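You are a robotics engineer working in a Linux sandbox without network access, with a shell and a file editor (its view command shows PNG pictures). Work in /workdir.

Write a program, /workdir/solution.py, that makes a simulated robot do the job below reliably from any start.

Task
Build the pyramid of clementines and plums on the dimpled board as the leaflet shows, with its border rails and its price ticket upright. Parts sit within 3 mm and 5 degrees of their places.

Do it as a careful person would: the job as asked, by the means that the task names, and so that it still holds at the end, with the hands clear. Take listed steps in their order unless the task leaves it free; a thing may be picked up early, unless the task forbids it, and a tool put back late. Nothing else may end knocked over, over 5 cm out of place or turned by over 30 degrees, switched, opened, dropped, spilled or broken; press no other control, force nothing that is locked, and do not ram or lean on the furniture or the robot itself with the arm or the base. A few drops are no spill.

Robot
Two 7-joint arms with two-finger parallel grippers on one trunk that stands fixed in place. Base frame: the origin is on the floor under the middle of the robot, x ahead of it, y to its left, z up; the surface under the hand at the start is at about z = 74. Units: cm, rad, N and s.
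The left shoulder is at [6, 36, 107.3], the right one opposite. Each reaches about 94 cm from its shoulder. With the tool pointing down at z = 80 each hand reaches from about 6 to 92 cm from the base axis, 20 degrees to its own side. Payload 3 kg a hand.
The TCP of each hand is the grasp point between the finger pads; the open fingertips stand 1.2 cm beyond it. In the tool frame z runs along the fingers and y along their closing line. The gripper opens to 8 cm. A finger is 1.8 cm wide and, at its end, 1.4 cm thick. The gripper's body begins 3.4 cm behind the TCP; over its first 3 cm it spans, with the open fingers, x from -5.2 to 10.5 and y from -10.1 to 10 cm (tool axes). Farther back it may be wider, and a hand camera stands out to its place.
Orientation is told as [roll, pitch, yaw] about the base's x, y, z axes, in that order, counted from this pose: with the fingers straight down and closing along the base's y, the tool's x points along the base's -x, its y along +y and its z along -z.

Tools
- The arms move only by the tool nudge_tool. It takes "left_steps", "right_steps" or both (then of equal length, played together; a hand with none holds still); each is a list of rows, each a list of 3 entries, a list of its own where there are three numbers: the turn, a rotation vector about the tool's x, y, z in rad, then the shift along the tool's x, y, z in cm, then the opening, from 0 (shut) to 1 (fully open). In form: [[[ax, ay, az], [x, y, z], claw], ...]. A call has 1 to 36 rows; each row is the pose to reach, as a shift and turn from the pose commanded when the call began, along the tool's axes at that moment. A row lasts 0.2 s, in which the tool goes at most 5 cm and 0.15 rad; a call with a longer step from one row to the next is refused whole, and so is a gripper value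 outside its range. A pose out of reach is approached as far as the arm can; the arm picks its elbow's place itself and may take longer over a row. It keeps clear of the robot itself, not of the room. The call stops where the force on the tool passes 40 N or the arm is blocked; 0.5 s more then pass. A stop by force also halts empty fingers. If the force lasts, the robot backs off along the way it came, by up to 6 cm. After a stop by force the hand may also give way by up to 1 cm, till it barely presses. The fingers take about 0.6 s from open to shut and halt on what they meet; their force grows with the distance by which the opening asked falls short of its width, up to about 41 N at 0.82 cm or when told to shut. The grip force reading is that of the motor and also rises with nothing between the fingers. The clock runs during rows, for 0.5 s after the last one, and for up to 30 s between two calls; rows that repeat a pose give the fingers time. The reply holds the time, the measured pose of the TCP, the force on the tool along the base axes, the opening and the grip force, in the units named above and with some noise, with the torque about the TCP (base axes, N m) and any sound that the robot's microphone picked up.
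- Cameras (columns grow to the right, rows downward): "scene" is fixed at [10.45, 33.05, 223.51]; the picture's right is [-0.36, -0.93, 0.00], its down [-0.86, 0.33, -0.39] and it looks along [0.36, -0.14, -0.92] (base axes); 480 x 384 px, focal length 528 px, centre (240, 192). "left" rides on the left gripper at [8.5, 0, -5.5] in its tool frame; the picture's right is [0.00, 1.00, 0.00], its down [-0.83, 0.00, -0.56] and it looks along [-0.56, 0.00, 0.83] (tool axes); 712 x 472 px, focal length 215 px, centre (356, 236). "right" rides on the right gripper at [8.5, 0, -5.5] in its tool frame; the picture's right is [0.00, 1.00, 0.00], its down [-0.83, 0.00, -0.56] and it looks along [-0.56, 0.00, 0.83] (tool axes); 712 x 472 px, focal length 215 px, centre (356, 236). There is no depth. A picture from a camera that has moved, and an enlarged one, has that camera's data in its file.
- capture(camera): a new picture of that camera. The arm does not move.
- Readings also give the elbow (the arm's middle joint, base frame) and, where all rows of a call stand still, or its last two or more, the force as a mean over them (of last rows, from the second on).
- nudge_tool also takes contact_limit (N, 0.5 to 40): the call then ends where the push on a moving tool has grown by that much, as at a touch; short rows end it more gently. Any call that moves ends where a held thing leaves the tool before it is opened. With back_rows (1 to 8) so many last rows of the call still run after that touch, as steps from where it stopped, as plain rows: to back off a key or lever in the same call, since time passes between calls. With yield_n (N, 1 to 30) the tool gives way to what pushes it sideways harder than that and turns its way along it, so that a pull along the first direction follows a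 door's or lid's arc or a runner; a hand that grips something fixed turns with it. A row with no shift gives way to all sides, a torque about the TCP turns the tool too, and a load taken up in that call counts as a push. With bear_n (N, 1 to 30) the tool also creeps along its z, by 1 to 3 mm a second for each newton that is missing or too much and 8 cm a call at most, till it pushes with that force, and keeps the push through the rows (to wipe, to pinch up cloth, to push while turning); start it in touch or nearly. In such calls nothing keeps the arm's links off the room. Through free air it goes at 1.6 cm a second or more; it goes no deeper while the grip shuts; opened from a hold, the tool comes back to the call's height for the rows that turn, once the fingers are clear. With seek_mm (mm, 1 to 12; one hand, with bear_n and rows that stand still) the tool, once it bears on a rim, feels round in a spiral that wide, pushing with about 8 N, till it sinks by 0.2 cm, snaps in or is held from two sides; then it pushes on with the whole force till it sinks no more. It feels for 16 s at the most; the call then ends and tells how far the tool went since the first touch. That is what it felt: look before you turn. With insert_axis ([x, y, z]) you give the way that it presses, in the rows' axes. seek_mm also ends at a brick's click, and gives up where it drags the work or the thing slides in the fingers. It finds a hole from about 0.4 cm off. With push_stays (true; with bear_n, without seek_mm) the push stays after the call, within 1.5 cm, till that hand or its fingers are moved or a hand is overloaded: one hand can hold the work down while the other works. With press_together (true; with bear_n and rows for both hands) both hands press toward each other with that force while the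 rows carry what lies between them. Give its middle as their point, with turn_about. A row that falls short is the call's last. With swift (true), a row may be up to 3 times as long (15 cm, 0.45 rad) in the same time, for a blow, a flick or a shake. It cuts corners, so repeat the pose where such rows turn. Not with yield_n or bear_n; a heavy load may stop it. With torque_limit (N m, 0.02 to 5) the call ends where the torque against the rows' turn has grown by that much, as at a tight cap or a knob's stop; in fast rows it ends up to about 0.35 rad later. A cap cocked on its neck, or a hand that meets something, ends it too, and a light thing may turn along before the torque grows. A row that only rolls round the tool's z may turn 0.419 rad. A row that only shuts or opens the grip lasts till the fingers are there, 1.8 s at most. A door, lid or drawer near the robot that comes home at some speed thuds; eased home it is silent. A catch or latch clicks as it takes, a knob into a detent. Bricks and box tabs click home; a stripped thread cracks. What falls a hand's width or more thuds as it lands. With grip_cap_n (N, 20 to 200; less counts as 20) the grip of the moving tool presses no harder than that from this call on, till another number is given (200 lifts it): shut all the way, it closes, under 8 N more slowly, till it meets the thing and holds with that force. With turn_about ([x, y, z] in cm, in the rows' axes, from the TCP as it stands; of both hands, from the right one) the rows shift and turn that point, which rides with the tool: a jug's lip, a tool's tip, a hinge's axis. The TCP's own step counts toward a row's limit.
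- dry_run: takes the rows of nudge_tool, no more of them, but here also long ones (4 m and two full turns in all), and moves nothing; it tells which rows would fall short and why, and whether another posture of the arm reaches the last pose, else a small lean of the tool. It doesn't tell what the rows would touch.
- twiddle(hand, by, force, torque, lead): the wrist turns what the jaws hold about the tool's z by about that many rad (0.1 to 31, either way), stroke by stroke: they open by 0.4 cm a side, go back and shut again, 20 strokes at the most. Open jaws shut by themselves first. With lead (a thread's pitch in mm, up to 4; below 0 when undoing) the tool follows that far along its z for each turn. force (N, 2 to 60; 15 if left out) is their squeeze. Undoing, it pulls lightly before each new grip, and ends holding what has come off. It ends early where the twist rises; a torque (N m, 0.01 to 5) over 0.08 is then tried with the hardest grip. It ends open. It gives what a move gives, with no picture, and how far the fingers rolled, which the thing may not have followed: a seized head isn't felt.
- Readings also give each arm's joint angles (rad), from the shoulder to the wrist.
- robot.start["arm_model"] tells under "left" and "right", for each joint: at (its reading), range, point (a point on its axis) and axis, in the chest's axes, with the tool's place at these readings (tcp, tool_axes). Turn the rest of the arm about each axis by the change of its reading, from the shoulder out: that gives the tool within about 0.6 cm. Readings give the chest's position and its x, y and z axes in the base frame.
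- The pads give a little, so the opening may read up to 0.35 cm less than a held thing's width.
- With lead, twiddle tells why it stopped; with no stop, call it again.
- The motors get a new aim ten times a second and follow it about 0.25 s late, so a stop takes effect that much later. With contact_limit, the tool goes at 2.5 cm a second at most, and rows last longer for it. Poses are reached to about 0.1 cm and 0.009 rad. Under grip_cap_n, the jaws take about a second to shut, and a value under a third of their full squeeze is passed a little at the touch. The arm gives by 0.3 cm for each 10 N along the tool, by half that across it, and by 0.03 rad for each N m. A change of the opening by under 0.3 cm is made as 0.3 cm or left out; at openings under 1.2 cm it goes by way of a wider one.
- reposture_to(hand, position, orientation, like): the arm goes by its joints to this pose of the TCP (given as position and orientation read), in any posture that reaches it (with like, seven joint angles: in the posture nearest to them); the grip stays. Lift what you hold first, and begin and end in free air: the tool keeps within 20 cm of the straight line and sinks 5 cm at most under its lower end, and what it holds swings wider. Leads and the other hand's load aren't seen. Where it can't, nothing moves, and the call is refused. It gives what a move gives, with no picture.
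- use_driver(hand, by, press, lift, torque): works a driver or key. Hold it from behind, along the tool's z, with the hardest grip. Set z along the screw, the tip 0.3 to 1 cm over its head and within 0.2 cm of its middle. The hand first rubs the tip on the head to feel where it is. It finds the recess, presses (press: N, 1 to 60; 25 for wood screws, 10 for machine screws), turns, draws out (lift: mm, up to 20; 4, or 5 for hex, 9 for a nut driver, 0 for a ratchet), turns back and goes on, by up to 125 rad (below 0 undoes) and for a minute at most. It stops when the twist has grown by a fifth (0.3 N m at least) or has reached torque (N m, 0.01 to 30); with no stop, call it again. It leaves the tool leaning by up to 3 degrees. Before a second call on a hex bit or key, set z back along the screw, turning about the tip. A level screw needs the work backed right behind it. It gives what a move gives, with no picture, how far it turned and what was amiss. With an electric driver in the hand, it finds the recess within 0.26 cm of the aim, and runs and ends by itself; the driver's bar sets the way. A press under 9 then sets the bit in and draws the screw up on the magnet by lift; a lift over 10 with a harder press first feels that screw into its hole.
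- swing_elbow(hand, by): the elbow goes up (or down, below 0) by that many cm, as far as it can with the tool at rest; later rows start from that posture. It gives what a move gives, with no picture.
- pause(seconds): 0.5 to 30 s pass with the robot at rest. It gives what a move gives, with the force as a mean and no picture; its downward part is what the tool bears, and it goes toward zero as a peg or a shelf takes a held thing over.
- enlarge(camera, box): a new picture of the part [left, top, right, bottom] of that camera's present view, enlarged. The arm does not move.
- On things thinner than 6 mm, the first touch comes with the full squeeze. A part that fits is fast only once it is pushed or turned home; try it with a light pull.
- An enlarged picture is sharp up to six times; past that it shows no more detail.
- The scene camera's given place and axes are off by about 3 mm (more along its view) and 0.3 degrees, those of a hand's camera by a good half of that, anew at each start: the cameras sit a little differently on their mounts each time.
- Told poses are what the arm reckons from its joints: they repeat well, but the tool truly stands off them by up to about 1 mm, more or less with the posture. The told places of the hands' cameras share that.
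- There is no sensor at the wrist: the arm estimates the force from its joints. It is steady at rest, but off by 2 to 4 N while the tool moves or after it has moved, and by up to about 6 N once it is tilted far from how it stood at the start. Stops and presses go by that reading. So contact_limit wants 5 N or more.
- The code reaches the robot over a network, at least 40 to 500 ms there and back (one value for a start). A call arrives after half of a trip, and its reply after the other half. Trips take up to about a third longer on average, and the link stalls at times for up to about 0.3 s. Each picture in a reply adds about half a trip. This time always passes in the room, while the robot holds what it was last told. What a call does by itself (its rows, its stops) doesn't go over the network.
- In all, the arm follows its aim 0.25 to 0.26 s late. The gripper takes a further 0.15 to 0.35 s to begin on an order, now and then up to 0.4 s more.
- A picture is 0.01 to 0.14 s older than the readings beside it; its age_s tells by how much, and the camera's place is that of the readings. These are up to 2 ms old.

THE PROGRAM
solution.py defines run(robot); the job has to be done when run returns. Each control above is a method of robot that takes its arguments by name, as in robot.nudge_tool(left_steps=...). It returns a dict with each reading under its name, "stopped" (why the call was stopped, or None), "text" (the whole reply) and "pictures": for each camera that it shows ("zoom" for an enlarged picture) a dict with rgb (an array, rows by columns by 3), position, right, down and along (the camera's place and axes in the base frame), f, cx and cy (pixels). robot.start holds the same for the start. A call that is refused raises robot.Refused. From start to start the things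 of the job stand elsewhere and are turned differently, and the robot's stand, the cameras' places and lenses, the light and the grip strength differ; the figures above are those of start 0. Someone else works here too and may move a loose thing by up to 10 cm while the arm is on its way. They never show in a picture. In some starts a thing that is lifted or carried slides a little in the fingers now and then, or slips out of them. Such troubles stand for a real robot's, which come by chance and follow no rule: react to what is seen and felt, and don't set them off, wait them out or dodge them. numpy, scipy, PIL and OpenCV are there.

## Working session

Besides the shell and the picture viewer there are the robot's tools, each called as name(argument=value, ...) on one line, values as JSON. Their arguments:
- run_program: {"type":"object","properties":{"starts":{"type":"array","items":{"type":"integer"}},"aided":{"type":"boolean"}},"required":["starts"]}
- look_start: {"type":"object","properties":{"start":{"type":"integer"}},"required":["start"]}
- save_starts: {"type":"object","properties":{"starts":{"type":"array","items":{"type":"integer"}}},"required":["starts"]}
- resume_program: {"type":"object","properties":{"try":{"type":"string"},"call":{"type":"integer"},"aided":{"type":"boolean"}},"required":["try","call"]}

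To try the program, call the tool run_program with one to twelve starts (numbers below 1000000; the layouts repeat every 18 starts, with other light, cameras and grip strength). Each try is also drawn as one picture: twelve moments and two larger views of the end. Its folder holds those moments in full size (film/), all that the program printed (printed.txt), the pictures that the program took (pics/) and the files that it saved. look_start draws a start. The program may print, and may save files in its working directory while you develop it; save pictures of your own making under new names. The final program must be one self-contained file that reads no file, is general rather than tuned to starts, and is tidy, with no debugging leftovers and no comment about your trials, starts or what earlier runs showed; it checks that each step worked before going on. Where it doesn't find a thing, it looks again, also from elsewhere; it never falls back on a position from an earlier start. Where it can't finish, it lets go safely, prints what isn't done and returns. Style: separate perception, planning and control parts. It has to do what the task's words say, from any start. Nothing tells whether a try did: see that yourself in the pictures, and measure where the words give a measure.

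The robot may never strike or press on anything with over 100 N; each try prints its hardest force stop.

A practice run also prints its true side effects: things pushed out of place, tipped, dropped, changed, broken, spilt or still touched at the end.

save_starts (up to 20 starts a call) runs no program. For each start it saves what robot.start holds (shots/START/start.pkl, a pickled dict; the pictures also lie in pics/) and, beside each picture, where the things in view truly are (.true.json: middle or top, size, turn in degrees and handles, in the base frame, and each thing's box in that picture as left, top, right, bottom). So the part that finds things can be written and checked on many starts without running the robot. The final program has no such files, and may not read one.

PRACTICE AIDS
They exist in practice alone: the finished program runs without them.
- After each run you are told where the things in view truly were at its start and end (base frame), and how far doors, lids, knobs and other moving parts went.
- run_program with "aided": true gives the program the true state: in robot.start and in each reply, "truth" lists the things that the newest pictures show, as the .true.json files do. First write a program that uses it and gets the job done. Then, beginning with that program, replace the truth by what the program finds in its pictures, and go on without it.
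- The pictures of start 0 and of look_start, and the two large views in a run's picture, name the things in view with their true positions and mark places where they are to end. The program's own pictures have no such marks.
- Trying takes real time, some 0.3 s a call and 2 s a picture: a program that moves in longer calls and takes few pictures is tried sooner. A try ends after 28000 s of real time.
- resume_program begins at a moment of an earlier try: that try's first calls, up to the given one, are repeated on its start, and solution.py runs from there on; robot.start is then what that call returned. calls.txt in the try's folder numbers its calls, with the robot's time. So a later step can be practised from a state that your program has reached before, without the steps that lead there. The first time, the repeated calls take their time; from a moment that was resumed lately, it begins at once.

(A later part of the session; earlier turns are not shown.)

```bash
cd /workdir && cat src/a_model.py src/e_plan.py
```

```text
"""Builds the fruit pyramid of the leaflet: green rails, white rails, nine clementines, four plums,
one clementine and the price ticket.  Lengths are in cm, angles in rad, places in the base frame."""
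import functools
import itertools

import cv2
import numpy as np
from scipy.ndimage import gaussian_filter1d
from scipy.optimize import least_squares
from scipy.signal import find_peaks
from scipy.sparse.csgraph import dijkstra
from scipy.spatial.transform import Rotation

# ======================================================================================================
# Model: poses, the shapes of the things and of the hand
# ======================================================================================================

X, Y, Z = np.eye(3)
FINGERS_DOWN = np.diag([-1.0, 1.0, -1.0])


def turn(vector):
    return Rotation.from_rotvec(vector).as_matrix()


def rotation_vector(axes):
    return Rotation.from_matrix(axes).as_rotvec()


def unit(v):
    return v / (np.linalg.norm(v, axis=-1, keepdims=True) + 1e-12)


def norm(v):
    return np.linalg.norm(v, axis=-1)


def ramp(x, zero, one):
    return np.clip((x - zero) / (one - zero), 0.0, 1.0)


def wrap(angle, period=2 * np.pi):
    return (angle + period / 2) % period - period / 2


class Pose:
    def __init__(self, p=(0, 0, 0), axes=None):
        self.p = np.array(p, float)
        self.R = np.eye(3) if axes is None else 1.5 * axes - 0.5 * axes @ axes.T @ axes  # kept orthonormal

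    @staticmethod
    def level(x, y, z, yaw=0.0):
        return Pose((x, y, z), turn(Z * yaw))

    def __matmul__(self, other):
        return Pose(self.R @ other.p + self.p, self.R @ other.R)

    def inv(self):
        return Pose(-self.R.T @ self.p, self.R.T)

    def out(self, points):
        return np.asarray(points, float) @ self.R.T + self.p

    def into(self, points):
        return (np.asarray(points, float) - self.p) @ self.R

    def shifted(self, shift):
        return Pose(self.p + shift, self.R)

    def changed(self, twist):
        """Shifted by twist[:3] and turned by twist[3:], both along its own axes."""
        return self @ Pose(twist[:3], turn(twist[3:]))

    def levelled(self):
        return Pose.level(*self.p, self.yaw)

    @property
    def yaw(self):
        return float(np.arctan2(self.R[1, 0], self.R[0, 0]))

    @property
    def tilt(self):
        return float(np.arccos(np.clip(self.R[2, 2], -1, 1)))


@functools.lru_cache(None)
def unit_wire(*counts):
    edges = [np.roll(np.stack(np.broadcast_arrays(np.linspace(-1, 1, count), a, b), 1), axis, 1)
             for axis, count in enumerate(counts) for a in (-1, 1) for b in (-1, 1)]
    return np.unique(np.concatenate(edges), axis=0)


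class Box:
    def __init__(self, pose, half):
        self.pose, self.half = pose, np.array(half, float)

    @staticmethod
    def span(x, y, z):
        low, high = np.array([sorted(x), sorted(y), sorted(z)], float).T
        return Box(Pose((low + high) / 2), (high - low) / 2)

    def placed(self, pose):
        return Box(pose @ self.pose, self.half)

    def wire(self, step):
        """Points along the twelve edges."""
        return self.pose.out(self.half * unit_wire(*(2 * self.half / step + 2).astype(int)))

    def probes(self, step=999):
        """Points, and a radius, that stand for the solid where it pokes into another.  A sheet does so with its edges."""
        return self.wire(min(step, 2.0) if self.half.min() < 0.3 else step), 0

    def distance(self, points):
        x, y, z = np.moveaxis(np.abs(self.pose.into(points)) - self.half, -1, 0)
        outside = np.sqrt(np.maximum(x, 0) ** 2 + np.maximum(y, 0) ** 2 + np.maximum(z, 0) ** 2)
        return outside + np.minimum(np.maximum(np.maximum(x, y), z), 0)

    def hides(self, eye, points, grow):
        start, half = self.pose.into(eye), self.half + grow
        ray = self.pose.into(points) - start
        ray = np.where(np.abs(ray) < 1e-9, 1e-9, ray)
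        a, b = (-half - start) / ray, (half - start) / ray
        enter, leave = np.minimum(a, b).max(-1), np.maximum(a, b).min(-1)
        return (enter < leave) & (enter < 1) & (leave > 0)


class Ball:
    def __init__(self, centre, radius):
        self.centre, self.radius = np.array(centre, float), radius

    def placed(self, pose):
        return Ball(pose.out(self.centre), self.radius)

    def probes(self, step=None):
        return self.centre[None], self.radius

    def distance(self, points):
        return norm(points - self.centre) - self.radius

    def hides(self, eye, points, grow):
        ray = points - eye
        t = np.clip((ray @ (self.centre - eye)) / (ray * ray).sum(-1), 0, 1)
        return norm(eye + ray * t[..., None] - self.centre) < self.radius + grow


TABLE_Z = 74.0
TABLE_HALF, TABLE_THICK = (24.5, 60.0), 2.2
FRUIT_R = 2.47

# The board's frame: on the table under the middle dimple, x along the slot, y away from the slot.
BOARD_X, BOARD_Y, BOARD_TOP = (-11.2, 11.2), (-13.8, 11.2), 2.2
DIMPLE_PITCH, DIMPLE_R = 5.6, 1.28
PEG_AT, PEG_R, PEG_TOP = 9.4, 0.4, 5.5
SLOT_Y, SLOT_HALF, SLOT_BLOCK_HALF, SLOT_TOP, SLOT_FLOOR = -12.8, (4.07, 0.23), (4.8, 0.8), 3.4, 2.4

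# A rail's, the ticket's and its holder's frame: in the middle of the foot, x along the length.
RAIL_HALF, RAIL_BODY, RAIL_SIDE, RAIL_TOP, HOLE_R = 10.6, 8.3, 1.0, 2.8, 0.46
TICKET_HALF, TICKET_TOP, TICKET_FOOT, TICKET_LEAN = (4.0, 0.17), 5.0, 0.6, 0.1
TEXT_LINES, BLANK_LINES = (2.05, 3.9), (0.6, 1.1, 3.0, 4.7)
HOLDER_HALF, HOLDER_TOP, TRAY_TOP = (5.0, 2.0), 1.5, 1.2

# The leaflet's frame: in the middle of its front foot, x towards the wall.
LEAFLET_HALF, LEAFLET_SLANT, LEAFLET_LEAN, LEAFLET_DEPTH = 21.05, 30.3, np.radians(20), 14.6
LEAFLET_FACE = Pose((0, 0, 0.2), turn(Y * LEAFLET_LEAN))

FRUITS = ("clementine", "plum")
RAILS = ("green rail", "white rail")
WIDTH = {"green rail": 2 * RAIL_SIDE, "white rail": 2 * RAIL_SIDE, "ticket": 2 * TICKET_HALF[1],
         "clementine": 2 * FRUIT_R, "plum": 2 * FRUIT_R}
HEIGHT = {"green rail": RAIL_TOP, "white rail": RAIL_TOP, "ticket": TICKET_TOP}
DIMPLES = DIMPLE_PITCH * np.array(list(itertools.product((-1, 0, 1), repeat=2)), float)
PEGS = PEG_AT * np.array(list(itertools.product((-1, 1), repeat=2)), float)


def both(half):
    return -half, half


def rail_solids(tab):
    return [Box.span(both(RAIL_BODY), both(RAIL_SIDE), (0, RAIL_TOP)), Box.span(both(RAIL_HALF), both(RAIL_SIDE), tab)]


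SOLIDS = {
    "table": [],
    "board": [Box.span(BOARD_X, BOARD_Y, (0, BOARD_TOP)),
              Box.span(both(SLOT_BLOCK_HALF[0]), SLOT_Y + np.array(both(SLOT_BLOCK_HALF[1])), (0, SLOT_TOP))]
    + [Box(Pose((x, y, PEG_TOP / 2)), (PEG_R, PEG_R, PEG_TOP / 2)) for x, y in PEGS],
    "green rail": rail_solids((0, RAIL_TOP / 2)),
    "white rail": rail_solids((RAIL_TOP / 2, RAIL_TOP)),
    "ticket": [Box.span(both(TICKET_HALF[0]), both(TICKET_HALF[1]), (0, TICKET_TOP))],
    "holder": [Box.span(both(HOLDER_HALF[0]), both(HOLDER_HALF[1]), (0, HOLDER_TOP))],
    "leaflet": [Box.span((0, 0.5), both(LEAFLET_HALF), (0, LEAFLET_SLANT)).placed(LEAFLET_FACE),
                Box.span((7.0, LEAFLET_DEPTH), both(13.0), (0, 18.5))],
    "clementine": [Ball((0, 0, 0), FRUIT_R)],
    "plum": [Ball((0, 0, 0), FRUIT_R)],
}


def height_of(kind, roll):
    """How high a rail or the ticket is once it has rolled over by so many quarter turns."""
    return (WIDTH if roll % 2 else HEIGHT)[kind]


def rolled(kind, roll):
    """From the upright frame to the frame of the foot that it has then."""
    return Pose(Z * height_of(kind, roll) / 2, turn(X * roll * np.pi / 2)) @ Pose(-Z * HEIGHT[kind] / 2)


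class Thing:
    """It may sit in a place, or have a hold: its pose in a tool's frame.  One that has fallen may have a roll."""

    def __init__(self, kind, pose, roll=0):
        self.kind, self.pose, self.roll = kind, pose, roll
        self.place = self.hold = None

    @property
    def width(self):
        return height_of(self.kind, self.roll + 1)

    @property
    def height(self):
        return height_of(self.kind, self.roll)

    @property
    def flat(self):
        return self.kind == "ticket" and self.roll % 2 == 1

    def solids_at(self, pose):
        return [solid.placed(pose @ rolled(self.kind, self.roll) if self.roll else pose) for solid in SOLIDS[self.kind]]

    @property
    def solids(self):
        return self.solids_at(self.pose)

    def gap_to(self, other):
        return min(solid.distance(points).min() - radius
                   for points, radius in (own.probes(1.0) for own in self.solids) for solid in other.solids)


def solids_of(things, but=None):
    return [solid for thing in things if thing is not but for solid in thing.solids]


class Place:
    """Where a part belongs, in the board's frame."""

    def __init__(self, kind, pose):
        self.kind, self.pose = kind, pose

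    def miss(self, board, pose):
        """By what distance and angle a part at a pose is off this place; either of its ends may lie either way."""
        off = (board.pose @ self.pose).inv() @ pose
        return norm(off.p), 0.0 if self.kind in FRUITS else max(off.tilt, abs(wrap(off.yaw, np.pi)))


def leaflet_steps():
    """The places of each step of the leaflet, in its order.  The clementines beside the middles of the rails come
    first, since the fingers need the corners empty for them."""
    first = BOARD_TOP + np.sqrt(FRUIT_R ** 2 - DIMPLE_R ** 2)
    rise = np.sqrt((2 * FRUIT_R) ** 2 - DIMPLE_PITCH ** 2 / 2)
    pockets = itertools.product(both(DIMPLE_PITCH / 2), repeat=2)
    return [[Place("green rail", Pose((0, y, BOARD_TOP))) for y in both(PEG_AT)],
            [Place("white rail", Pose.level(x, 0, BOARD_TOP, np.pi / 2)) for x in both(PEG_AT)],
            [Place("clementine", Pose((x, y, first))) for x, y in DIMPLES if (x == 0) != (y == 0)],
            [Place("clementine", Pose((x, y, first))) for x, y in DIMPLES if (x == 0) == (y == 0)],
            [Place("plum", Pose((x, y, first + rise))) for x, y in pockets],
            [Place("clementine", Pose((0, 0, first + 2 * rise)))],
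            [Place("ticket", Pose((0, SLOT_Y, SLOT_FLOOR)))]]


STEPS = leaflet_steps()
PLACES = [place for step in STEPS for place in step]

# The hand, in the tool frame, and the arm.
CAMERA_MOUNT = Pose((8.5, 0, -5.47), np.array([[0, 1, 0], [-0.8268, 0, -0.5625], [-0.5625, 0, 0.8268]]).T)
FULL_GAP, FINGER_TIP = 8.0, 1.25
HAND_BODY = [Box.span(both(2.1), both(9.4), (-4.3, -3.3)), Box.span(both(2.2), both(10.1), (-11.0, -4.2))]
HAND_OUTLINE = Box.span(both(2.1), both(10.1), (-11.0, -4.0))
HAND_FITTINGS = [Box.span(both(1.6), both(9.3), (-13.6, -11.0)), Box.span((-5.3, 0), both(1.8), (-8.2, -4.3)),
                 Box.span((0, 8.0), both(0.7), (-10.0, -6.6)),
                 Box.span(both(1.7), both(1.3), (-2.5, 0.05)).placed(CAMERA_MOUNT)]
SHOULDER = np.array([6.0, 36.0, 107.3])
WRIST_BACK, WRIST_ASIDE, STRETCH, WRIST_TURN = 20.7, 8.8, (23.0, 71.0), np.radians((-197, 107))


def finger_solids(gap):
    """The fingers in the tool frame: the pad, and the shank that leads outwards from it."""
    parts = []
    for side in (-1, 1):
        inner = gap / 2
        parts.append(Box.span(both(0.9), (side * inner, side * (inner + 1.4)), (-0.6, FINGER_TIP)))
        knee = Pose((0, side * (inner + 1.4), 0.2), turn(X * side * 0.42))
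        parts.append(Box.span(both(1.05), (0, -side * 1.1), (-3.7, 0)).placed(knee))
    return parts


# ======================================================================================================
# Planning: stances of the hand, the room around the arm, and routes
# ======================================================================================================
# A stance is (x, y, z, yaw, lean x, lean y): fingers down, turned by yaw, then pointing towards the lean.
# A side is 1 for the left arm and -1 for the right one.

def stance_axes(stances):
    stances = np.asarray(stances, float)
    return turn(stances[..., 5:6] * X - stances[..., 4:5] * Y) @ turn(stances[..., 3:4] * Z) @ FINGERS_DOWN


def stance_pose(stance):
    return Pose(stance[:3], stance_axes(stance))


def bearing(side, points):
    return np.arctan2(points[..., 1] - side * SHOULDER[1], points[..., 0] - SHOULDER[0])


def stance_of(side, pose):
    """The stance of a tool pose, with the yaw as the wrist gets there."""
    lean = unit(pose.R[:2, 2]) * np.arccos(np.clip(-pose.R[2, 2], -1, 1))
    yaw = Pose(pose.p, turn([-lean[1], lean[0], 0]) @ pose.R @ FINGERS_DOWN).yaw
    middle = bearing(side, pose.p) + side * WRIST_TURN.mean()
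    return np.array([*pose.p, middle + wrap(yaw - middle), *lean])


def moved(stances, shift):
    return stances + np.concatenate(np.broadcast_arrays(shift, np.zeros(3)), -1)


def drawn_back(stances, distance):
    return moved(stances, -distance * stance_axes(stances)[..., 2])


def between(a, b, step, turn_step):
    """Stances from just after a up to b."""
    count = int(max(norm(b[:3] - a[:3]) / step, norm(b[3:] - a[3:]) / turn_step)) + 1
    return a + np.outer(np.arange(1, count + 1) / count, b - a)


def arm_balls(side, stances):
    """The wrist's middle, and the centres and radii of balls that cover the wrist and the forearm."""
    tcp, along = stances[:, :3], stance_axes(stances)[:, :, 2]
    ahead = unit((tcp - WRIST_BACK * along - SHOULDER * [1, side, 1]) * [1, 1, 0])
    forearm = unit(ahead - 0.5 * Z)
    across = unit(forearm - along * (forearm * along).sum(-1, keepdims=True))
    wrist, inwards = tcp - WRIST_BACK * along - WRIST_ASIDE * across, side * np.cross(along, across)
    balls = [(tcp - back * along, 4.6) for back in (12.5, 15, 17.5, 20, 23, 26)]
    balls += [(wrist + 4.4 * across, 5.0), (wrist, 5.6), (wrist + 4 * inwards, 5.6), (wrist + 8 * inwards, 5.4),
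              (wrist + 7 * inwards - 7 * forearm, 5.0), (wrist - 16 * forearm, 7.0)]
    return wrist, np.stack([centre for centre, _ in balls], 1), np.array([radius for _, radius in balls])


def ease(side, stances):
    """1 or more where the arm is at ease, falling to 0 at the end of its reach."""
    stretch = norm(arm_balls(side, stances)[0] - SHOULDER * [1, side, 1])
    twist = side * (stances[:, 3] - bearing(side, stances))
    return np.min([(stretch - STRETCH[0]) / 3, (STRETCH[1] - stretch) / 2,
                   (twist - WRIST_TURN[0]) / 0.3, (WRIST_TURN[1] - twist) / 0.3], axis=0)


def strain(side, stances):
    spare = ease(side, stances)
    return np.where(spare < 0, np.inf, ramp(spare, 1, 0))


def crowding_of(share):
    """0 with a full share of the berth, growing as it shrinks, and fast once a touch is likely."""
    return 5 * np.maximum(1 - share, 0) ** 2 + 60 * np.maximum(0.15 - share, 0)


class Space:
    """What the arm has to keep clear of, each solid with the berth that it should be given."""

    FAR = 4.0

    def __init__(self, table, things):
        depth, width = TABLE_HALF
        room = [(Box.span(both(99), both(99), (-9, 0)), 1.4), (Box.span((depth, 99), both(99), (0, 99)), 1.4)]
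        for side in (-1, 1):
< truncated lines 378-513 >
...cost(stances):
        change = norm(stances[:, 3:] - now[3:])
        likeness = sum(ramp(norm((stances - stance) * [0.1, 0.1, 0.1, 1, 2, 2]), 0.7, 0.2) for stance in failed)
        return weight * 0.12 * change + 0.2 * (change > 0.06) + 1.5 * likeness
    return cost


def attitudes(first_yaw, leans, ways):
    """Rows of (yaw, lean x, lean y) all round."""
    leans = [(0, 0)] + [lean * np.array([np.cos(way), np.sin(way)]) for lean in np.radians(leans)
                        for way in first_yaw + np.arange(ways) * 2 * np.pi / ways]
    return np.array([[yaw, *lean] for yaw in wrap(first_yaw, np.pi / 12) + degrees(-270, 270, 15) for lean in leans])


def round_stances(centre, rows, inside):
    """Stances of these attitudes that bring the point inside, of the tool frame, to the centre."""
    stances = np.column_stack([np.tile(centre, (len(rows), 1)), rows])
    return moved(stances, -(stance_axes(stances) @ np.asarray(inside)[..., None])[..., 0])


def plan_fruit_take(space, side, fruit, bias, last=None):
    """Takes the best of a grid of attitudes.  In a tight corner, the best of several parts of the grid are
    reshaped for more room.  last is an earlier plan to start from."""
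    middle = Z * FRUIT_DEPTH

    def best_of(rows, gap, price, bound):
        stances = round_stances(fruit.pose.p, rows, middle)
        costs = price + 2 * norm(rows[:, 1:]) + bias(stances)
        best, cost = best_stance(space, side, stances, costs, gap, bound)
        return None if best is None else Move(stances[best], [drawn_back(stances[best], APPROACH)], gap, Pose(middle), cost)

    if last:
        move = best_of(last.stance[None, 3:], last.gap, 0, 2.0) if len(last.way) == 1 else thread_in(space, side, fruit, last)
        if move and move.cost < max(last.cost + 2, 2.0):
            return move
    grid = attitudes(0.0, (12, 24, 35), 8)
    move = best_of(grid, 7.2, 0, 1.5) or best_of(grid, 5.9, 0.6, 1.8)
    if move:
        return move
    sector = np.floor(grid[:, 0] / np.radians(45))
    seeds = filter(None, (best_of(grid[sector == k], 7.2, 0, 200) for k in np.unique(sector)))
    for seed in sorted(seeds, key=lambda seed: seed.cost)[:5]:
        option = thread_in(space, side, fruit, seed)
        option.cost += bias(option.stance[None])[0]
        if option.cost < (move.cost if move else HOPELESS):
            move = option
        if move and move.cost < 3.0:
            break
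    return move


def thread_in(space, side, fruit, seed):
    """Reshapes a way to a fruit for the most room.  The unknowns are the hand's attitude, the fruit's place between
    the fingers, and how far the gate lies off the straight way back."""
    gap, way_out = FULL_GAP - 0.1, space.way_out(fruit.pose.p)
    obstacles = space.obstacles + [(fruit.solids[0], 0.6)]
    berths = np.array([berth for _, berth in obstacles])
    usual, scales = np.array([0, 0, 0, 0, 0, FRUIT_DEPTH] + [0] * 6), np.array([9, .5, .5, .4, 2, .6, 5, 5, 4, .7, .5, .5])
    low = np.array([-9, -1.1, -1.1, -0.3, -1.1, 0.1, -4, -4, -2, -1, -1, -1])
    high = np.array([9, 1.1, 1.1, 0.3, 1.1, 0.7, 4, 4, 2, 1, 1, 1])

    def stations(rows):
        grips = round_stances(fruit.pose.p, rows[:, :3], rows[:, 3:6])
        gates = drawn_back(grips, APPROACH) + rows[:, 6:]
        return np.stack([grips + share * (gates - grips) for share in np.linspace(0, 1, 5)]
                        + [moved(gates, share * way_out) for share in (0.3, 0.6, 1.0)], 1)

    def shares(rows):
        """The share of each berth that is kept at each station, by the arm and by the fruit on its way out."""
        stances = stations(rows).reshape(-1, 6)
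        kept = space.gaps(side, stances, gap, obstacles=obstacles) / berths
        centres = stances[:, :3] + stance_axes(stances)[:, :, 2] * FRUIT_DEPTH
        carried = [(solid.distance(centres) - FRUIT_R + 0.5) / 0.9 for solid, _ in space.obstacles[1:]]
        return np.column_stack([kept, np.min(carried, axis=0), 0.3 + ease(side, stances)]).reshape(len(rows), -1)

    def misfit(rows):
        return np.column_stack([np.maximum(1 - shares(rows), 0) ** 2, 0.25 * (rows - usual) / scales])

    def slopes(row):
        values = misfit(row + np.vstack([np.zeros(12), np.diag(scales * 2e-3)]))
        return (values[1:] - values[0]).T / (scales * 2e-3)

    row = np.array([*seed.stance[3:], *seed.hold.p, *(seed.gate - drawn_back(seed.stance, APPROACH))])
    row = least_squares(lambda r: misfit(r[None])[0], np.clip(row, low + 1e-3, high - 1e-3), slopes, (low, high),
                        x_scale=np.minimum(scales, 1), ftol=3e-3, max_nfev=30).x
    way = stations(row[None])[0]
    cost = 1.0 + 2 * norm(row[1:3]) + crowding_of(shares(row[None]).min()) + strain(side, way).max()
    return Move(way[0], [way[-1], way[4]], gap, Pose(row[3:6]), cost)


def plank_hold(shift, height, pitch):
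    return Pose((-shift, 0, height), turn(Y * np.radians(pitch)) @ FINGERS_DOWN).inv()


def plank_holds(kind, roll=0):
    """Ways to hold a rail or the ticket, each with its price: shifted along it, higher, pitched about the closing line.
    The best ones give the camera a view of a rail's end.  One that has rolled over must leave room for the other hand."""
    if kind == "ticket" and roll:
        heights, shifts, pitches = (FINGER_TIP,), (HANDS_APART[kind] / 2,), (0,)
    elif kind == "ticket":
        heights, shifts, pitches = (TICKET_TOP - 0.3,), (0, -1.2, 1.2), (0, -10, 10, -20, 20)
    elif roll:
        heights, shifts, pitches = height_of(kind, roll) + np.array([-0.2, 0.1]), (6.5, 5.3, 4.1), (0,)
    else:
        heights, shifts, pitches = (RAIL_TOP - 0.35, RAIL_TOP), (1.5, 0.3, 3.5, -1.8, -3.5, -5.5), (0, -12, 12, -24, 24)
    holds = [(plank_hold(shift, height, pitch), 0.3 * (j + k) + abs(pitch) / 12)
             for j, height in enumerate(heights) for k, shift in enumerate(shifts) for pitch in pitches]
    return sorted(holds, key=lambda option: option[1])


def plank_stances(side, pose, hold):
    return np.array([stance_of(side, end @ hold.inv()) for end in (pose, pose @ HALF_TURN)])


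def plan_plank_take(space, side, plank, target, bias):
    """A rail or the ticket has to be taken in such a way that it can then be put at the target, unless it changes hands.
    For a flat ticket the fingertips go right down to what it lies on, so the room is judged a little above that."""
    move, pose = None, plank.pose.levelled() if plank.flat else plank.pose
    for hold, price in plank_holds(plank.kind, plank.roll):
        if price >= (move.cost if move else HOPELESS):
            break
        put = None if plank.roll else plan_put(space, side, plank, hold, target, bias)
        later, stances = put.cost if put else 0, plank_stances(side, pose, hold)
        for spare, extra in ((2.0, 0), (1.2, 0.2), (0.7, 0.6)) if put or plank.roll else ():
            costs, gap = price + extra + later + bias(stances), plank.width + spare
            best, cost = best_stance(space, side, moved(stances, Z * SKIM * plank.flat), costs, gap,
                                     move.cost if move else 2 * HOPELESS)
            if best is not None and cost - later < HOPELESS:
                move = Move(stances[best], [moved(stances[best], Z * APPROACH)], gap, hold, cost)
    return move


def plan_take(space, side, thing, target, bias, last=None):
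    """The space is that without the thing."""
    if thing.kind in FRUITS:
        return plan_fruit_take(space, side, thing, bias, last)
    return plan_plank_take(space, side, thing, target, bias)


def plan_put(space, side, thing, hold, target, bias):
    """How to put down a part that is held so.  Where the fingers have no room, a fruit is let go a little higher."""
    gap, hover = max(thing.width + 0.7, 2.2), 2.8 if thing.kind == "ticket" else APPROACH
    if thing.kind in FRUITS:
        stances = round_stances(target.p, attitudes(target.yaw, (16,), 8), hold.p)
        drops = np.repeat((0.1, 0.4, 0.7, 1.0, 1.4, 1.9, 2.4), len(stances))
        stances = moved(np.tile(stances, (7, 1)), np.outer(drops, Z))
        costs = drops + 1.5 * norm(stances[:, 4:])
    else:
        stances, costs = plank_stances(side, target.shifted(Z * SKIM * thing.flat), hold), 0
    best, cost = best_stance(space, side, stances, costs + bias(stances), gap, HOPELESS)
    return None if best is None else Move(stances[best], [moved(stances[best], Z * hover)], gap, hold, cost)


def plan_hand_over(side, plank):
    """The hands meet at a right angle, with their cameras turned away from each other.  Returns the stance of the
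    hand that gives the plank, the move of the one that takes it, and the roll that the plank has for that one."""
    options, height = [], plank.width
    hold = plank_hold(HANDS_APART[plank.kind] + plank.hold.p[0], height - 0.35, 0)
    for yaw in (0, np.pi):
        give = round_stances(MEETING_POINT, [(-side * yaw, 0, -side * np.pi / 4)], plank.hold.out(Z * plank.height / 2))[0]
        take = round_stances(MEETING_POINT, [(side * (np.pi - yaw), 0, side * np.pi / 4)], hold.out(Z * height / 2))[0]
        _, y, z = ((stance_pose(take) @ hold).inv() @ stance_pose(give) @ plank.hold @ rolled(plank.kind, plank.roll)).R[:, 2]
        move = Move(take, [drawn_back(take, 20), drawn_back(take, APPROACH)], RAIL_TOP + 2.5, hold, -z)
        options.append((give, move, round(np.arctan2(-y, z) / (np.pi / 2)) % 4))
    return min(options, key=lambda option: round(option[1].cost))


def plan_pull(table, leaflet, board, places, limit):
    """The shift of the board away from the leaflet that gives the hand room at those of the places that need it."""
    space, away = Space(table, [leaflet]), -leaflet.pose.R[:, 0]
    pulls = np.arange(0, max(limit, 0) + 0.01, 0.1)
    costs = 0.1 * pulls + 0.5 * (pulls > 0)
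    for place in (place for place in places if place.kind not in FRUITS):
        options = [space.crowding(side, moved(stance, np.outer(pulls, away)), WIDTH[place.kind] + 0.8)
                   for side in (1, -1) for stance in plank_stances(side, board.pose @ place.pose, plank_holds(place.kind)[0][0])]
        costs += np.min(options, axis=0)
    return away * pulls[np.argmin(costs)]


def roomier_pose(space, side, ticket, holder):
    """The pose, a short pull and a slight turn away, in which the ticket would be easiest to take."""
    def free(pose):
        return all(Thing("holder", pose @ ticket.pose.inv() @ holder.pose).gap_to(other) > min(holder.gap_to(other), 1.0) - 0.2
                   for other in space.things)

    def cost(pose):
        holds = plank_holds("ticket")
        stances = np.concatenate([plank_stances(side, pose, hold) for hold, _ in holds])
        costs = np.repeat([price for _, price in holds], 2) + 0.1 * norm(pose.p - ticket.pose.p)
        return best_stance(space, side, stances, costs, 1.5)[1] + abs(wrap(pose.yaw - ticket.pose.yaw))

    poses = [ticket.pose.shifted(turn(Z * way) @ space.leaflet.pose.R[:, 0] * pull) @ Pose.level(0, 0, 0, angle)
             for way in degrees(90, 270, 30) for pull in (2.0, LONGEST_PULL - 0.4) for angle in degrees(-22, 22, 11)]
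    return min(filter(free, poses), key=cost, default=ticket.pose)


def plan_swivel(space, side, ticket, holder, bias):
    """The hand is too wide for a ticket that stands close along the wall or half behind the leaflet.  Shut askew on it,
    or on its very end, the fingers can draw it with its holder to where there is room.  The space is that without the two."""
    end, crowded = roomier_pose(space, side, ticket, holder), Space(space.table, space.things + [ticket])
    grips = [(shift, pitch, degrees(-70, 70, 10), 6.5) for shift in (0, -2, 2) for pitch in (0, -7, 7, -15, 15, -30, 30)]
    grips += [(shift, pitch, degrees(-10, 10, 10), 2.4) for shift in (-3.1, 3.1) for pitch in range(-40, 41, 8)]
    move = None
    for (shift, pitch, skews, gap), flip in itertools.product(grips, (Pose(), HALF_TURN)):
        hold = plank_hold(shift, TICKET_TOP - 0.3, pitch)
        straight, last = ticket.pose @ flip @ hold.inv(), stance_of(side, end @ flip @ hold.inv())
        stances = np.array([stance_of(side, Pose(straight.p, turn(Z * skew) @ straight.R)) for skew in skews])
        load = [solid.placed(hold @ flip @ ticket.pose.inv()) for solid in holder.solids]
        room = np.min([space.gaps(side, stances + share * (last - stances), 1.0, load, space.obstacles[1:]).min(1)
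                       for share in (0, 0.3, 0.6, 1)], axis=0)
        costs = crowding_of(room / 1.2) + strain(side, last[None]) + np.abs(stances[:, 3] - last[3]) + abs(pitch) / 30
        best, cost = best_stance(crowded, side, stances, costs + bias(stances), gap, move.cost if move else HOPELESS)
        if best is not None:
            move = Move(stances[best], [moved(stances[best], Z * APPROACH)], gap, hold, cost, last)
    return move


def plan_slide(space, side, ticket, on_tray, bias):
    """A flat ticket that is propped up or lies in a corner is drawn, under the tips of the shut fingers, to where it lies
    level with room around it.  It cannot be drawn up onto a tray that it does not lean on.  The space is that without it."""
    start, hold = ticket.pose.levelled(), plank_holds("ticket", ticket.roll)[0][0]
    outline, around = (np.insert(patch(both(TICKET_HALF[0] + margin / 4), both(TICKET_TOP / 2 + margin), 0.5), 2, 0, axis=1)
                       for margin in (0, 2.0))
    on_table = ticket.pose.out(outline)[:, 2].max() < TABLE_Z + TRAY_TOP / 2

    def room(points):
        points = points * [1, 1, 0] + Z * (TABLE_Z + 0.8)
        return np.array([solid.distance(points).min() for solid, _ in space.obstacles[1:]])

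    def cost(shift):
        way = np.concatenate([start.out(outline) + share * shift for share in (0.25, 0.5, 0.75, 1)])
        squeeze = np.minimum(room(start.out(outline)), 0.5) - room(way)
        share = on_tray(start.out(around) + shift)
        if squeeze.max() > 0.3 or on_table and on_tray(way) > 0.1 or space.table.pose.into(way)[:, 0].min() < -TABLE_HALF[0]:
            return np.inf
        end = Pose((*(start.p + shift)[:2], TABLE_Z + round(share) * TRAY_TOP + SKIM), start.R)
        grip = best_stance(space, side, plank_stances(side, end, hold), np.zeros(2), TICKET_TOP + 2.0)[1]
        return min(grip, 2 * HOPELESS) + 40 * min(share, 1 - share) + 0.15 * norm(shift)

    shift = min((turn(Z * way) @ X * distance for way in degrees(0, 330, 30) for distance in (2.5, 5, 7.5, 10)), key=cost)
    rows = attitudes(0.0, (12, 24), 8)
    stances = round_stances(ticket.pose.out(Z * ticket.height) + 1.2 * unit(shift), rows, Z * FINGER_TIP)
    costs = 3 * norm(rows[:, 1:]) + bias(stances) + space.crowding(side, moved(stances, shift + Z * 2 * SKIM), 0.0)
    best, _ = best_stance(space, side, moved(stances, Z * 2 * SKIM), costs, 0.0, HOPELESS)
    if best is None or np.isinf(cost(shift)):
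        return None
    return Move(stances[best], [moved(stances[best], Z * APPROACH)], 0.0, None, 0.0, moved(stances[best], shift))
```

```bash
cd /workdir && sed -n 70,225p src/e_plan.py
```

```text
def crowding_of(share):
    """0 with a full share of the berth, growing as it shrinks, and fast once a touch is likely."""
    return 5 * np.maximum(1 - share, 0) ** 2 + 60 * np.maximum(0.15 - share, 0)


class Space:
    """What the arm has to keep clear of, each solid with the berth that it should be given."""

    FAR = 4.0

    def __init__(self, table, things):
        depth, width = TABLE_HALF
        room = [(Box.span(both(99), both(99), (-9, 0)), 1.4), (Box.span((depth, 99), both(99), (0, 99)), 1.4)]
        for side in (-1, 1):
            room += [(Box.span((-depth - 15, depth), (side * (width + 2), side * 99), (0, 12)), 1.6),
                     (Box.span((depth - 16, depth), (side * (width + 1), side * 99), (0, 30)), 1.6)]
        self.obstacles = [(solid.placed(table.pose), berth) for solid, berth in room]
        for thing in things:
            berth = 1.6 if thing.kind == "leaflet" else 0.5 if thing.place or thing.kind == "board" else 0.9
            self.obstacles += [(solid, berth) for solid in thing.solids]
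        self.table, self.things = table, things
        self.leaflet = next(thing for thing in things if thing.kind == "leaflet")

    def gaps(self, side, stances, gap, load=(), obstacles=None):
        """The distance, for each stance and each obstacle, of the arm and of the solids in its hand."""
        boxes = finger_solids(gap) + HAND_BODY + HAND_FITTINGS + [part for part in load if isinstance(part, Box)]
        parts = boxes + [part for part in load if isinstance(part, Ball)]
        wire = np.concatenate([box.wire(0.7) for box in boxes])
        tcp, axes = stances[:, :3], stance_axes(stances)
        _, centres, radii = arm_balls(side, stances)
        middle = tcp - 5 * axes[:, :, 2]
        span = norm(wire + 5 * Z).max() + self.FAR
        gaps = []
        for solid, _ in obstacles or self.obstacles:
            least = np.minimum((solid.distance(centres) - radii).min(1), self.FAR)
            near = solid.distance(middle) < span
            if near.any():
                probes, radius = solid.probes()
                probes = (probes - tcp[near, None]) @ axes[near]
                found = [part.distance(probes).min(1) - radius for part in parts]
                if isinstance(solid, Box):
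                    turned = axes[near].transpose(0, 2, 1)
                    found.append(solid.distance(tcp[near, None] + wire @ turned).min(1))
                    found += [solid.distance(tcp[near] + ball.centre @ turned) - ball.radius for ball in parts[len(boxes):]]
                least[near] = np.minimum(least[near], np.min(found, axis=0))
            gaps.append(least)
        return np.stack(gaps, 1)

    def crowding(self, side, stances, gap, load=()):
        return crowding_of((self.gaps(side, stances, gap, load) / [berth for _, berth in self.obstacles]).min(1))

    def near_wall(self, side, a, b, gap, load=()):
        return self.gaps(side, between(a, b, 1.5, 0.1), gap, load, self.obstacles[1:2]).min() < 2.0

    def route(self, side, start, goal, gap, load=()):
        """Stances that lead to the goal over the things on the table, or None."""
        goods = Box.span(both(99), both(99), (0, 5.7)).placed(self.table.pose)
        obstacles = self.obstacles + [(goods, 0.3)]
        berths = 1.0 + np.array([berth for _, berth in obstacles])
        ends = np.array([start, goal])
        end_gaps = self.gaps(side, ends, gap, load, obstacles)
        nodes = np.concatenate([ends, self.detours(side, start), self.detours(side, goal)])
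        nodes = nodes[np.isfinite(strain(side, nodes)) | (np.arange(len(nodes)) < 2)]
        costs = norm((nodes[:, None] - nodes) * [1, 1, 1.3, 8, 15, 15]) + 0.5

        def shortfall(stances):
            gaps = self.gaps(side, stances, gap, load, obstacles)
            way = norm(stances[:, None, :3] - ends[:, :3])[..., None]
            wanted = np.minimum(berths, (end_gaps + 0.12 * way - 0.1).min(1))
            needed = np.minimum(0.3 * berths, (np.minimum(end_gaps, 0.5) + 0.04 * way - 0.15).min(1))
            return np.where((gaps < needed).any(1), np.inf, np.maximum(wanted - gaps, 0).max(1))

        blocked = 2 + np.flatnonzero(np.isinf(shortfall(nodes[2:])))
        costs[blocked] = costs[:, blocked] = np.inf
        checked = set()
        while True:
            total, before = dijkstra(costs, indices=1, return_predecessors=True)
            if not np.isfinite(total[0]):
                return None
            chain = [0]
            while chain[-1] != 1:
                chain.append(before[chain[-1]])
            legs = [leg for leg in zip(chain, chain[1:]) if leg not in checked]
            if not legs:
                return nodes[chain[1:]]
            for a, b in legs:
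                stances = between(nodes[a], nodes[b], 1.2, 0.1)
                beyond = np.isinf(strain(side, stances[3:])).any()
                costs[a, b] = costs[b, a] = np.inf if beyond else costs[a, b] + 40 * shortfall(stances).max()
                checked |= {(a, b), (b, a)}

    def detours(self, side, stance):
        """Stances above, beside and short of a stance, which lead round the leaflet and the shoulder and over the pyramid."""
        x, y, _ = self.leaflet.pose.into(stance[:3])
        aside = (0, 4 * np.sign(y), 9 * np.sign(y)) if x > -14 and abs(y) > LEAFLET_HALF - 5 else (0,)
        shifts = [self.leaflet.pose.R @ (back, out, 0) for out in aside for back in {-0.25 * abs(out), min(-14 - x, 0)}]
        outwards = (stance[:3] - SHOULDER * [1, side, 1]) * [1, 1, 0]
        shifts += [unit(outwards) * out for out in (4, 8) if norm(outwards) < 36]
        nodes = [moved(stance, shift + Z * rise) for shift in shifts for rise in (0, 1.2, 3.5, 7, 12)]
        return np.array([node for node in nodes if (node != stance).any()] + [drawn_back(stance, 6)])

    def way_out(self, point):
        """The step by which a hand above a point gets out into the open."""
        x, y, _ = self.leaflet.pose.into(point)
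        return self.leaflet.pose.R @ (-1.0, 5.0 * np.sign(y), 1.0) if x > -3 else self.leaflet.pose.R @ (-2.0, 0, 3.0)


# ======================================================================================================
# Planning: how to take a part and how to put it down
# ======================================================================================================

HALF_TURN = Pose.level(0, 0, 0, np.pi)
FRUIT_DEPTH = 0.5
APPROACH = 4.5
HOPELESS = 16.0
LONGEST_PULL = 4.2
SKIM = 0.7
MEETING_POINT, HANDS_APART = np.array([46.0, 0.0, 98.0]), {"green rail": 8.2, "white rail": 8.2, "ticket": 5.8}


class Move:
    """A stance at which the fingers open to gap or shut from it; hold is the part's pose in the tool frame.
    The way leads there; from its last stance, the gate, the hand looks at its work.  It may drag the part to an end."""

    def __init__(self, stance, way, gap, hold, cost, end=None):
        self.stance, self.way, self.gate, self.end = stance, way, way[-1], end
        self.gap, self.hold, self.cost = gap, hold, cost


def best_stance(space, side, stances, costs, gap, bound=np.inf):
    """The index and cost of the best stance under the bound, with the room on the way in and out counted in."""
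    stations = [(stances, 1.0), (drawn_back(stances, APPROACH), 0.4), (moved(stances, Z * APPROACH), 0.3),
                (drawn_back(stances, APPROACH / 2), 0.2)]
    costs = costs + np.max([strain(side, station) for station, _ in stations], axis=0)
    best, order = None, np.argsort(costs)
    for first in range(0, len(order), 32):
        batch = order[first:first + 32]
        for station, weight in stations:
            batch = batch[costs[batch] < bound]
            if len(batch):
                costs[batch] += weight * space.crowding(side, station[batch], gap)
        if len(batch) and costs[batch].min() < bound:
            best = batch[np.argmin(costs[batch])]
            bound = costs[best]
    return best, bound


def preference(now, failed=(), weight=1):
    """The cost of stances: for turning away from the present one, and for being like those that failed."""
    def cost(stances):
        change = norm(stances[:, 3:] - now[3:])
        likeness = sum(ramp(norm((stances - stance) * [0.1, 0.1, 0.1, 1, 2, 2]), 0.7, 0.2) for stance in failed)
        return weight * 0.12 * change + 0.2 * (change > 0.06) + 1.5 * likeness
    return cost
```

```bash
cd /workdir && cat src/f_control.py && sed -n 1,270p src/g_task.py
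```

```text
# ======================================================================================================
# Control: moving one arm
# ======================================================================================================

ROW_TIME, ROWS_PER_CALL = 0.2, 30
TRAVEL_SPEED, CREEP_SPEED = 9.0, 2.4
TOUCH_FORCE, LEAST_SQUEEZE, GENTLE_GRIP, FULL_GRIP = 8.0, 1.5, 20, 200
FRUIT_PINCH, EDGE_PINCH = 0.58, 0.54


class Arm:
    def __init__(self, robot, side):
        self.robot, self.side, self.name = robot, side, "left" if side > 0 else "right"
        self.read(robot.start)
        self.camera, self.opening, self.load = Camera(), 1.0, None

    def read(self, reply):
        axes = Rotation.from_euler("xyz", reply[self.name + "_orientation"]).as_matrix() @ FINGERS_DOWN
        self.pose, self.gap = Pose(reply[self.name + "_position"], axes), reply[self.name + "_finger_gap"]
        self.squeeze = reply[self.name + "_finger_force"]

    @property
    def stance(self):
        return stance_of(self.side, self.pose)

    def near(self, stance, distance=0.5, angle=0.05):
        off = self.stance - stance
        return norm(off[:3]) < distance and norm(off[3:]) < angle

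    def send(self, poses, **options):
        """Plays rows to these poses and tells whether they ran to their end."""
        steps = [self.pose.inv() @ pose for pose in poses]
        rows = [[rotation_vector(step.R).tolist(), step.p.tolist(), self.opening] for step in steps]
        reply = self.robot.nudge_tool(**{self.name + "_steps": rows}, **options)
        self.read(reply)
        trace(self, reply, poses[-1])
        if reply["stopped"]:
            self.wait(1.5)
        return not reply["stopped"]

    def wait(self, seconds):
        self.read(self.robot.pause(seconds=seconds))

    def move(self, stances, **options):
        """Goes through the stances in straight lines, slowing down at each, and tells whether it got there."""
        rows, here = [], self.stance
        for stance in stances:
            count = len(between(here, stance, TRAVEL_SPEED * ROW_TIME, 0.085)) + 1
            shares = np.arange(1, count + 1) / count
            rows += list(here + np.outer(shares ** 2 * (3 - 2 * shares), stance - here))
            here = stance
        for part in np.array_split(np.array(rows), -(-len(rows) // ROWS_PER_CALL)):
            if not self.send([stance_pose(row) for row in part], **options) or not self.near(part[-1], 1.5, 0.1):
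                return False
        return True

    def creep(self, stance, limit=TOUCH_FORCE, speed=CREEP_SPEED):
        """Goes to a stance close by, ever more slowly, and stops at a touch.  Returns by how much it fell short."""
        here = self.stance
        count = len(between(here, stance, speed * ROW_TIME / 1.5, 0.025))
        rows = here + np.outer(np.sin(np.arange(1, count + 1) / count * np.pi / 2), stance - here)
        for part in np.array_split(rows, -(-count // ROWS_PER_CALL)):
            if not self.send([stance_pose(row) for row in part], contact_limit=limit):
                break
        return norm(self.pose.p - stance[:3])

    def wipe(self, shift):
        """Draws the fingertips slowly over what they touch, bearing on it."""
        count = int(norm(shift) / (CREEP_SPEED * ROW_TIME / 1.5)) + 1
        shares = np.clip(np.arange(-2, count + 1) / count, 0, 1)
        self.send([self.pose.shifted(share * shift) for share in shares], bear_n=0.75 * TOUCH_FORCE)

    def open(self, gap, cap=FULL_GRIP):
        """Drives the fingers to a gap; under a low cap on their force they go slowly."""
        gap = min(gap, FULL_GAP)
        if abs(self.opening * FULL_GAP - gap) > 0.01:
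            self.opening = gap / FULL_GAP
            self.send([self.pose], grip_cap_n=cap)

    def shut(self, thing):
        """Grips a part, and tells whether it is there.  In the shut jaws fruit would bruise and a ticket held by its
        edges might buckle, so these are only pinched."""
        if thing.kind in FRUITS:
            self.open(thing.width - FRUIT_PINCH, GENTLE_GRIP)
        else:
            self.open(thing.width - EDGE_PINCH if thing.flat else 0.0)
        if not self.holds(thing):
            self.wait(1.0)
        return self.holds(thing)

    def holds(self, thing):
        return 0.4 * thing.width < self.gap < thing.width + 0.35 and self.squeeze > LEAST_SQUEEZE

    def look(self):
        if self.load:
            self.load.pose = self.pose @ self.load.hold
        picture = self.robot.capture(camera=self.name)["pictures"][self.name]
        return View(picture, self.camera, self.pose, self.gap)


# ======================================================================================================
# The task
# ======================================================================================================

MOST_SETBACKS, MOST_ROUNDS = 8, 70
AIMS = [(0, 0), (0, -0.08), (0, 0.08), (0.12, 0), (-0.12, 0), (0.1, -0.15), (-0.1, 0.15), (-0.1, -0.15), (0.1, 0.15)]


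class Unable(Exception):
    """The job cannot be carried on."""


class Job:
    def __init__(self, robot):
        self.arms = [Arm(robot, side) for side in (1, -1)]
        self.scene = Scene()
        self.failed, self.vacated = [], []
        self.setbacks, self.pulled, self.swivelled, self.given_up_on = 0, 0.0, False, 0

    # ---- getting about -------------------------------------------------------------------------------

    def go(self, arm, stance):
        """Goes to a stance by a free route, feeling its way where that runs close to the wall."""
        space = self.scene.space()
        load = arm.load.solids_at(arm.load.hold) if arm.load else []
        route = space.route(arm.side, arm.stance, stance, arm.gap, load)
        if route is None:
            note("no route", arm.stance, stance)
            return False
        for goal in route:
            start = arm.stance
            if space.near_wall(arm.side, start, goal, arm.gap, load):
                if not arm.move([goal], contact_limit=1.5 * TOUCH_FORCE):
                    return False
            elif not arm.move([goal]):
                return False
        return True

    def park(self, arm):
        rest = np.array([36.0, 42.0 * arm.side, 108.0, 0, 0, 0])
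        return arm.near(rest, 3, 0.3) or self.go(arm, rest)

    def travel(self, arm, stance):
        """Goes to a stance once the other arm is out of the way."""
        return all(self.park(other) for other in self.arms if other is not arm) and self.go(arm, stance)

    def bias(self, arm):
        return preference(arm.stance, self.failed)

    # ---- looking round -------------------------------------------------------------------------------

    def view_of(self, point, height=20.0, yaw=0.0):
        """A view of a point of the table, from the nearest place above it where the hand is clear of the leaflet."""
        table, arm = self.scene.table.pose, next((arm for arm in self.arms if arm.load), self.arms[int(point[1] < 0)])
        x, y, _ = table.into(point)
        x = np.clip(x - 3, -TABLE_HALF[0], table.into(self.scene.leaflet.pose.p)[0] - 8)
        stance = np.array([*table.out((x, np.clip(y, -50, 50), height)), yaw, -0.2, 0])
        while ease(arm.side, stance[None])[0] < 1 and norm(stance[:2] - [40, 30 * arm.side]) > 2:
            stance[:2] += unit([40, 30 * arm.side] - stance[:2])
        if self.travel(arm, stance) and not arm.load:
            arm.open(FULL_GAP)
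        self.still_holds(arm)
        return arm.look()

    def overview(self):
        """A view of each half of the table."""
        views = []
        for arm in self.arms:
            x, y, _ = self.scene.table.pose.out((-6, 34 * arm.side, 0))
            self.go(arm, np.array([x, y, TABLE_Z + 33, 0, -0.25, 0]))
            views.append(arm.look())
        return views

    def survey(self):
        scene, views = self.scene, []
        for x, y, z in ((38, 28, 112), (32, 36, 118), (36, 22, 122)):
            for arm in self.arms:
                arm.move([np.array([x, y * arm.side, z, 0, 0, 0.0])])
                views.append(arm.look())
            if scene.find_setting(views):
                break
        else:
            raise Unable("the table and the leaflet were not found")
        views += self.overview()
        self.search_board(scene.locate_board(views)[1].p)
        near = [view for arm in self.arms for view in self.calibrate(arm)]
        scene.refine_setting(views + near)
        scene.discover(views)
        note("survey", scene.table.pose.p, scene.leaflet.pose.p, scene.board.pose.p, np.degrees(scene.board.pose.yaw), "missing", scene.missing())

    def calibrate(self, arm):
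        """Looks at the board with the hand turned three ways, which tells how its camera sits."""
        views = []
        for yaw in np.radians((45, -30, -105)):
            x, y, _ = self.scene.board.pose.p
            self.travel(arm, np.array([x - 2, y + 3 * arm.side, TABLE_Z + 17, arm.side * yaw, 0, 0]))
            views.append(arm.look())
        calibrate(arm.camera, self.scene.board, views, self.scene.things)
        note("calibrated", arm.camera.offset[:3], np.degrees(arm.camera.offset[3:]), self.scene.board.pose.p)
        return views

    def search_board(self, around=None):
        """Looks for the board from high enough to see all of it; it may have been moved."""
        around = self.scene.board.pose.p if around is None else around
        for x, y, height in ((0, 0, 22), (-4, 12, 20), (-4, -12, 20), (-6, 0, 28), (0, 30, 26), (0, -30, 26)):
            if self.scene.find_board(self.view_of(around + [x, y, 0], height)):
                return
        raise Unable("the board was not found")

    def search(self):
        """Looks for the missing parts: where one was last seen, on the board, and then all over the table."""
        scene = self.scene
        points = [scene.board.pose.p] + [scene.table.pose.out((x, y, 0)) for x, y in (
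            (-12, 25), (12, 30), (12, 50), (-12, 48), (-12, -25), (12, -30), (12, -50), (-12, -48), (-20, 0))]
        if scene.last_seen is not None:
            points = [scene.last_seen] + sorted(points, key=lambda point: norm(point - scene.last_seen))
        for point in points:
            view = self.view_of(point)
            if norm((point - scene.board.pose.p)[:2]) < 12 and scene.track_board(view):
                scene.inspect([view])
            scene.track_loose(view)
            scene.discover([view])
            if not scene.missing():
                break
        self.given_up_on = scene.missing()

    def inspect(self):
        """Checks from both sides that all that was placed is still there."""
        board = self.scene.board.pose.p
        views = [self.view_of(board + Y * aside - X * 4, 19) for aside in (8, -8)]
        if not all([self.scene.track_board(view) for view in views]):
            self.search_board()
        self.scene.inspect(views)

    # ---- taking a part -------------------------------------------------------------------------------

    def choose(self, things, target):
        """The one of the things that is easiest to bring to the target, the arm for it, and the move that takes it."""
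        options = []
        for thing in sorted(things, key=lambda thing: norm(thing.pose.p - target.p)):
            for arm in sorted(self.arms, key=lambda arm: -arm.side * (thing.pose.p[1] + target.p[1] / 2)):
                move = plan_take(self.scene.space(thing), arm.side, thing, target, self.bias(arm))
                if move:
                    options.append((move.cost, thing, arm, move))
                    break
            if options and options[-1][0] < 1.5:
                break
        return min(options, key=lambda option: option[0])[1:] if options else None

    def enter(self, arm, move):
        """Brings the open hand to the gate of a move."""
        if not arm.near(move.gate, 2.5, 0.4) and not self.travel(arm, move.way[0]):
            return False
        arm.open(move.gap)
        if len(move.way) > 1:
            return arm.creep(move.gate, 1.5 * TOUCH_FORCE) < 0.5
        return arm.near(move.gate, 0.2, 0.02) or arm.move([move.gate])

    def leave(self, arm, move):
        for stance in move.way[::-1]:
            if not (arm.creep(stance, 2 * TOUCH_FORCE) < 1.0 if len(move.way) > 1 else arm.move([stance])):
                return

    def grip(self, arm, thing, move):
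        """Goes from the gate down to a part and shuts the fingers on it; if that fails, opens them and goes back."""
        deeper = SKIM * thing.flat
        if arm.creep(drawn_back(move.stance, -deeper)) < 0.35 + deeper and arm.shut(thing):
            note("  gripped", arm.gap, arm.squeeze, arm.pose.p - move.stance[:3])
            return True
        note("  grip failed", arm.gap, arm.pose.p - move.stance[:3])
        self.failed.append(move.stance)
        if arm.gap < 0.4 * thing.width:
            self.scene.felt_nothing(thing)
        arm.open(move.gap)
        self.leave(arm, move)
        return False

    def finds(self, arm, thing):
        """Brings the thing's pose up to date from the hand's view, and tells whether it is still about there."""
        if thing.place:
            return self.scene.track_board(arm.look())
        self.scene.track_loose(arm.look(), thing, max(0.7 - 0.1 * self.setbacks, 0.4))
        return thing in self.scene.things

    def seize(self, arm, thing, move, replan):
        """Looks at the thing from close by, in case it is not quite where it was, and grips it.  replan gives a new
        move from the last one.  Returns the move that has gripped it."""
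        for _ in range(3):
            note(" seize", thing.kind, show(move))
            if not self.enter(arm, move):
                self.failed.append(move.stance)
                return None
            last, move = move, self.finds(arm, thing) and replan(move)
            if move and arm.near(move.gate, 1.2, 0.15):
                return move if self.enter(arm, move) and self.grip(arm, thing, move) else None
            if len(last.way) > 1:
                self.leave(arm, last)
            if not move:
                break
        return None

    def take(self, arm, thing, target, move):
        """Lifts a part that is to go to the target."""
        scene = self.scene
        move = self.seize(arm, thing, move,
                          lambda last: plan_take(scene.space(thing), arm.side, thing, target, self.bias(arm), last))
        if not move:
            return False
        if thing.kind in RAILS and not scene.on_board(thing):
            self.vacated.append(thing.pose)
        arm.load, thing.hold = thing, move.hold.shifted(-Y * move.hold.p[1])
        if (arm.pose @ thing.hold).R[:, 0] @ thing.pose.R[:, 0] < 0:
            thing.roll = -thing.roll % 4
        if thing.kind in FRUITS and norm(move.stance[4:]) > 0.1:
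            arm.move([moved(arm.stance, 0.6 * Z)])
        self.leave(arm, move)
        return self.still_holds(arm)

    def stand_up(self, giver):
        """A rail or the ticket that has rolled over changes hands until it is held from above.
        Returns the hand that has it last."""
        plank = giver.load
        while plank.roll:
            self.scene.track_held(plank, giver.look())
            taker = self.arms[int(giver.side > 0)]
            stance, move, roll = plan_hand_over(giver.side, plank)
            note(" hand over", plank.roll, roll, show(move))
            arrived = self.travel(giver, stance)
            if not (self.still_holds(giver) and arrived and self.go(taker, move.way[0])):
                break
            taker.open(move.gap)
            if not (taker.move([move.gate]) and self.grip(taker, Thing(plank.kind, plank.pose, roll), move)):
                taker.move([move.way[0]])
                self.still_holds(giver)
                break
            giver.open(plank.width + 2.0)
            giver.move([drawn_back(stance, 20)])
            giver.load, taker.load, plank.hold, plank.roll, giver = None, plank, move.hold, roll, taker
        return giver

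    def drag(self, arm, move, end):
        """Draws what the fingers have gripped over the table, lets go and rises.  Returns the hand's motion."""
        start = arm.pose
        arm.creep(end, 2.5 * TOUCH_FORCE)
        motion = arm.pose @ start.inv()
        arm.open(min(move.gap, arm.gap + 2.0))
        arm.move([moved(arm.stance, Z * APPROACH)])
        return motion

    def still_holds(self, arm):
        if arm.load and not arm.holds(arm.load):
            arm.load.pose = arm.pose @ arm.load.hold
            self.scene.forget(arm.load)
            arm.load = None
            arm.wait(2.0)
        return bool(arm.load)

    # ---- putting a part down -------------------------------------------------------------------------

    def line_up(self, arm, goal):
        """Holds the part right above a pose on the board, as the camera sees both.  Returns the move that puts it there."""
        scene, thing, seen = self.scene, arm.load, False
        for looks in range(7):
            bias, slack = preference(arm.stance, weight=4 if seen else 1), 4 if thing.kind in FRUITS else max(looks - 1, 1)
            move = plan_put(scene.space(), arm.side, thing, thing.hold, scene.board.pose @ goal, bias)
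            if not move or seen and arm.near(move.gate, 0.25 * slack, 0.01 * slack):
                return move
            note(" put", goal.p, show(move))
```

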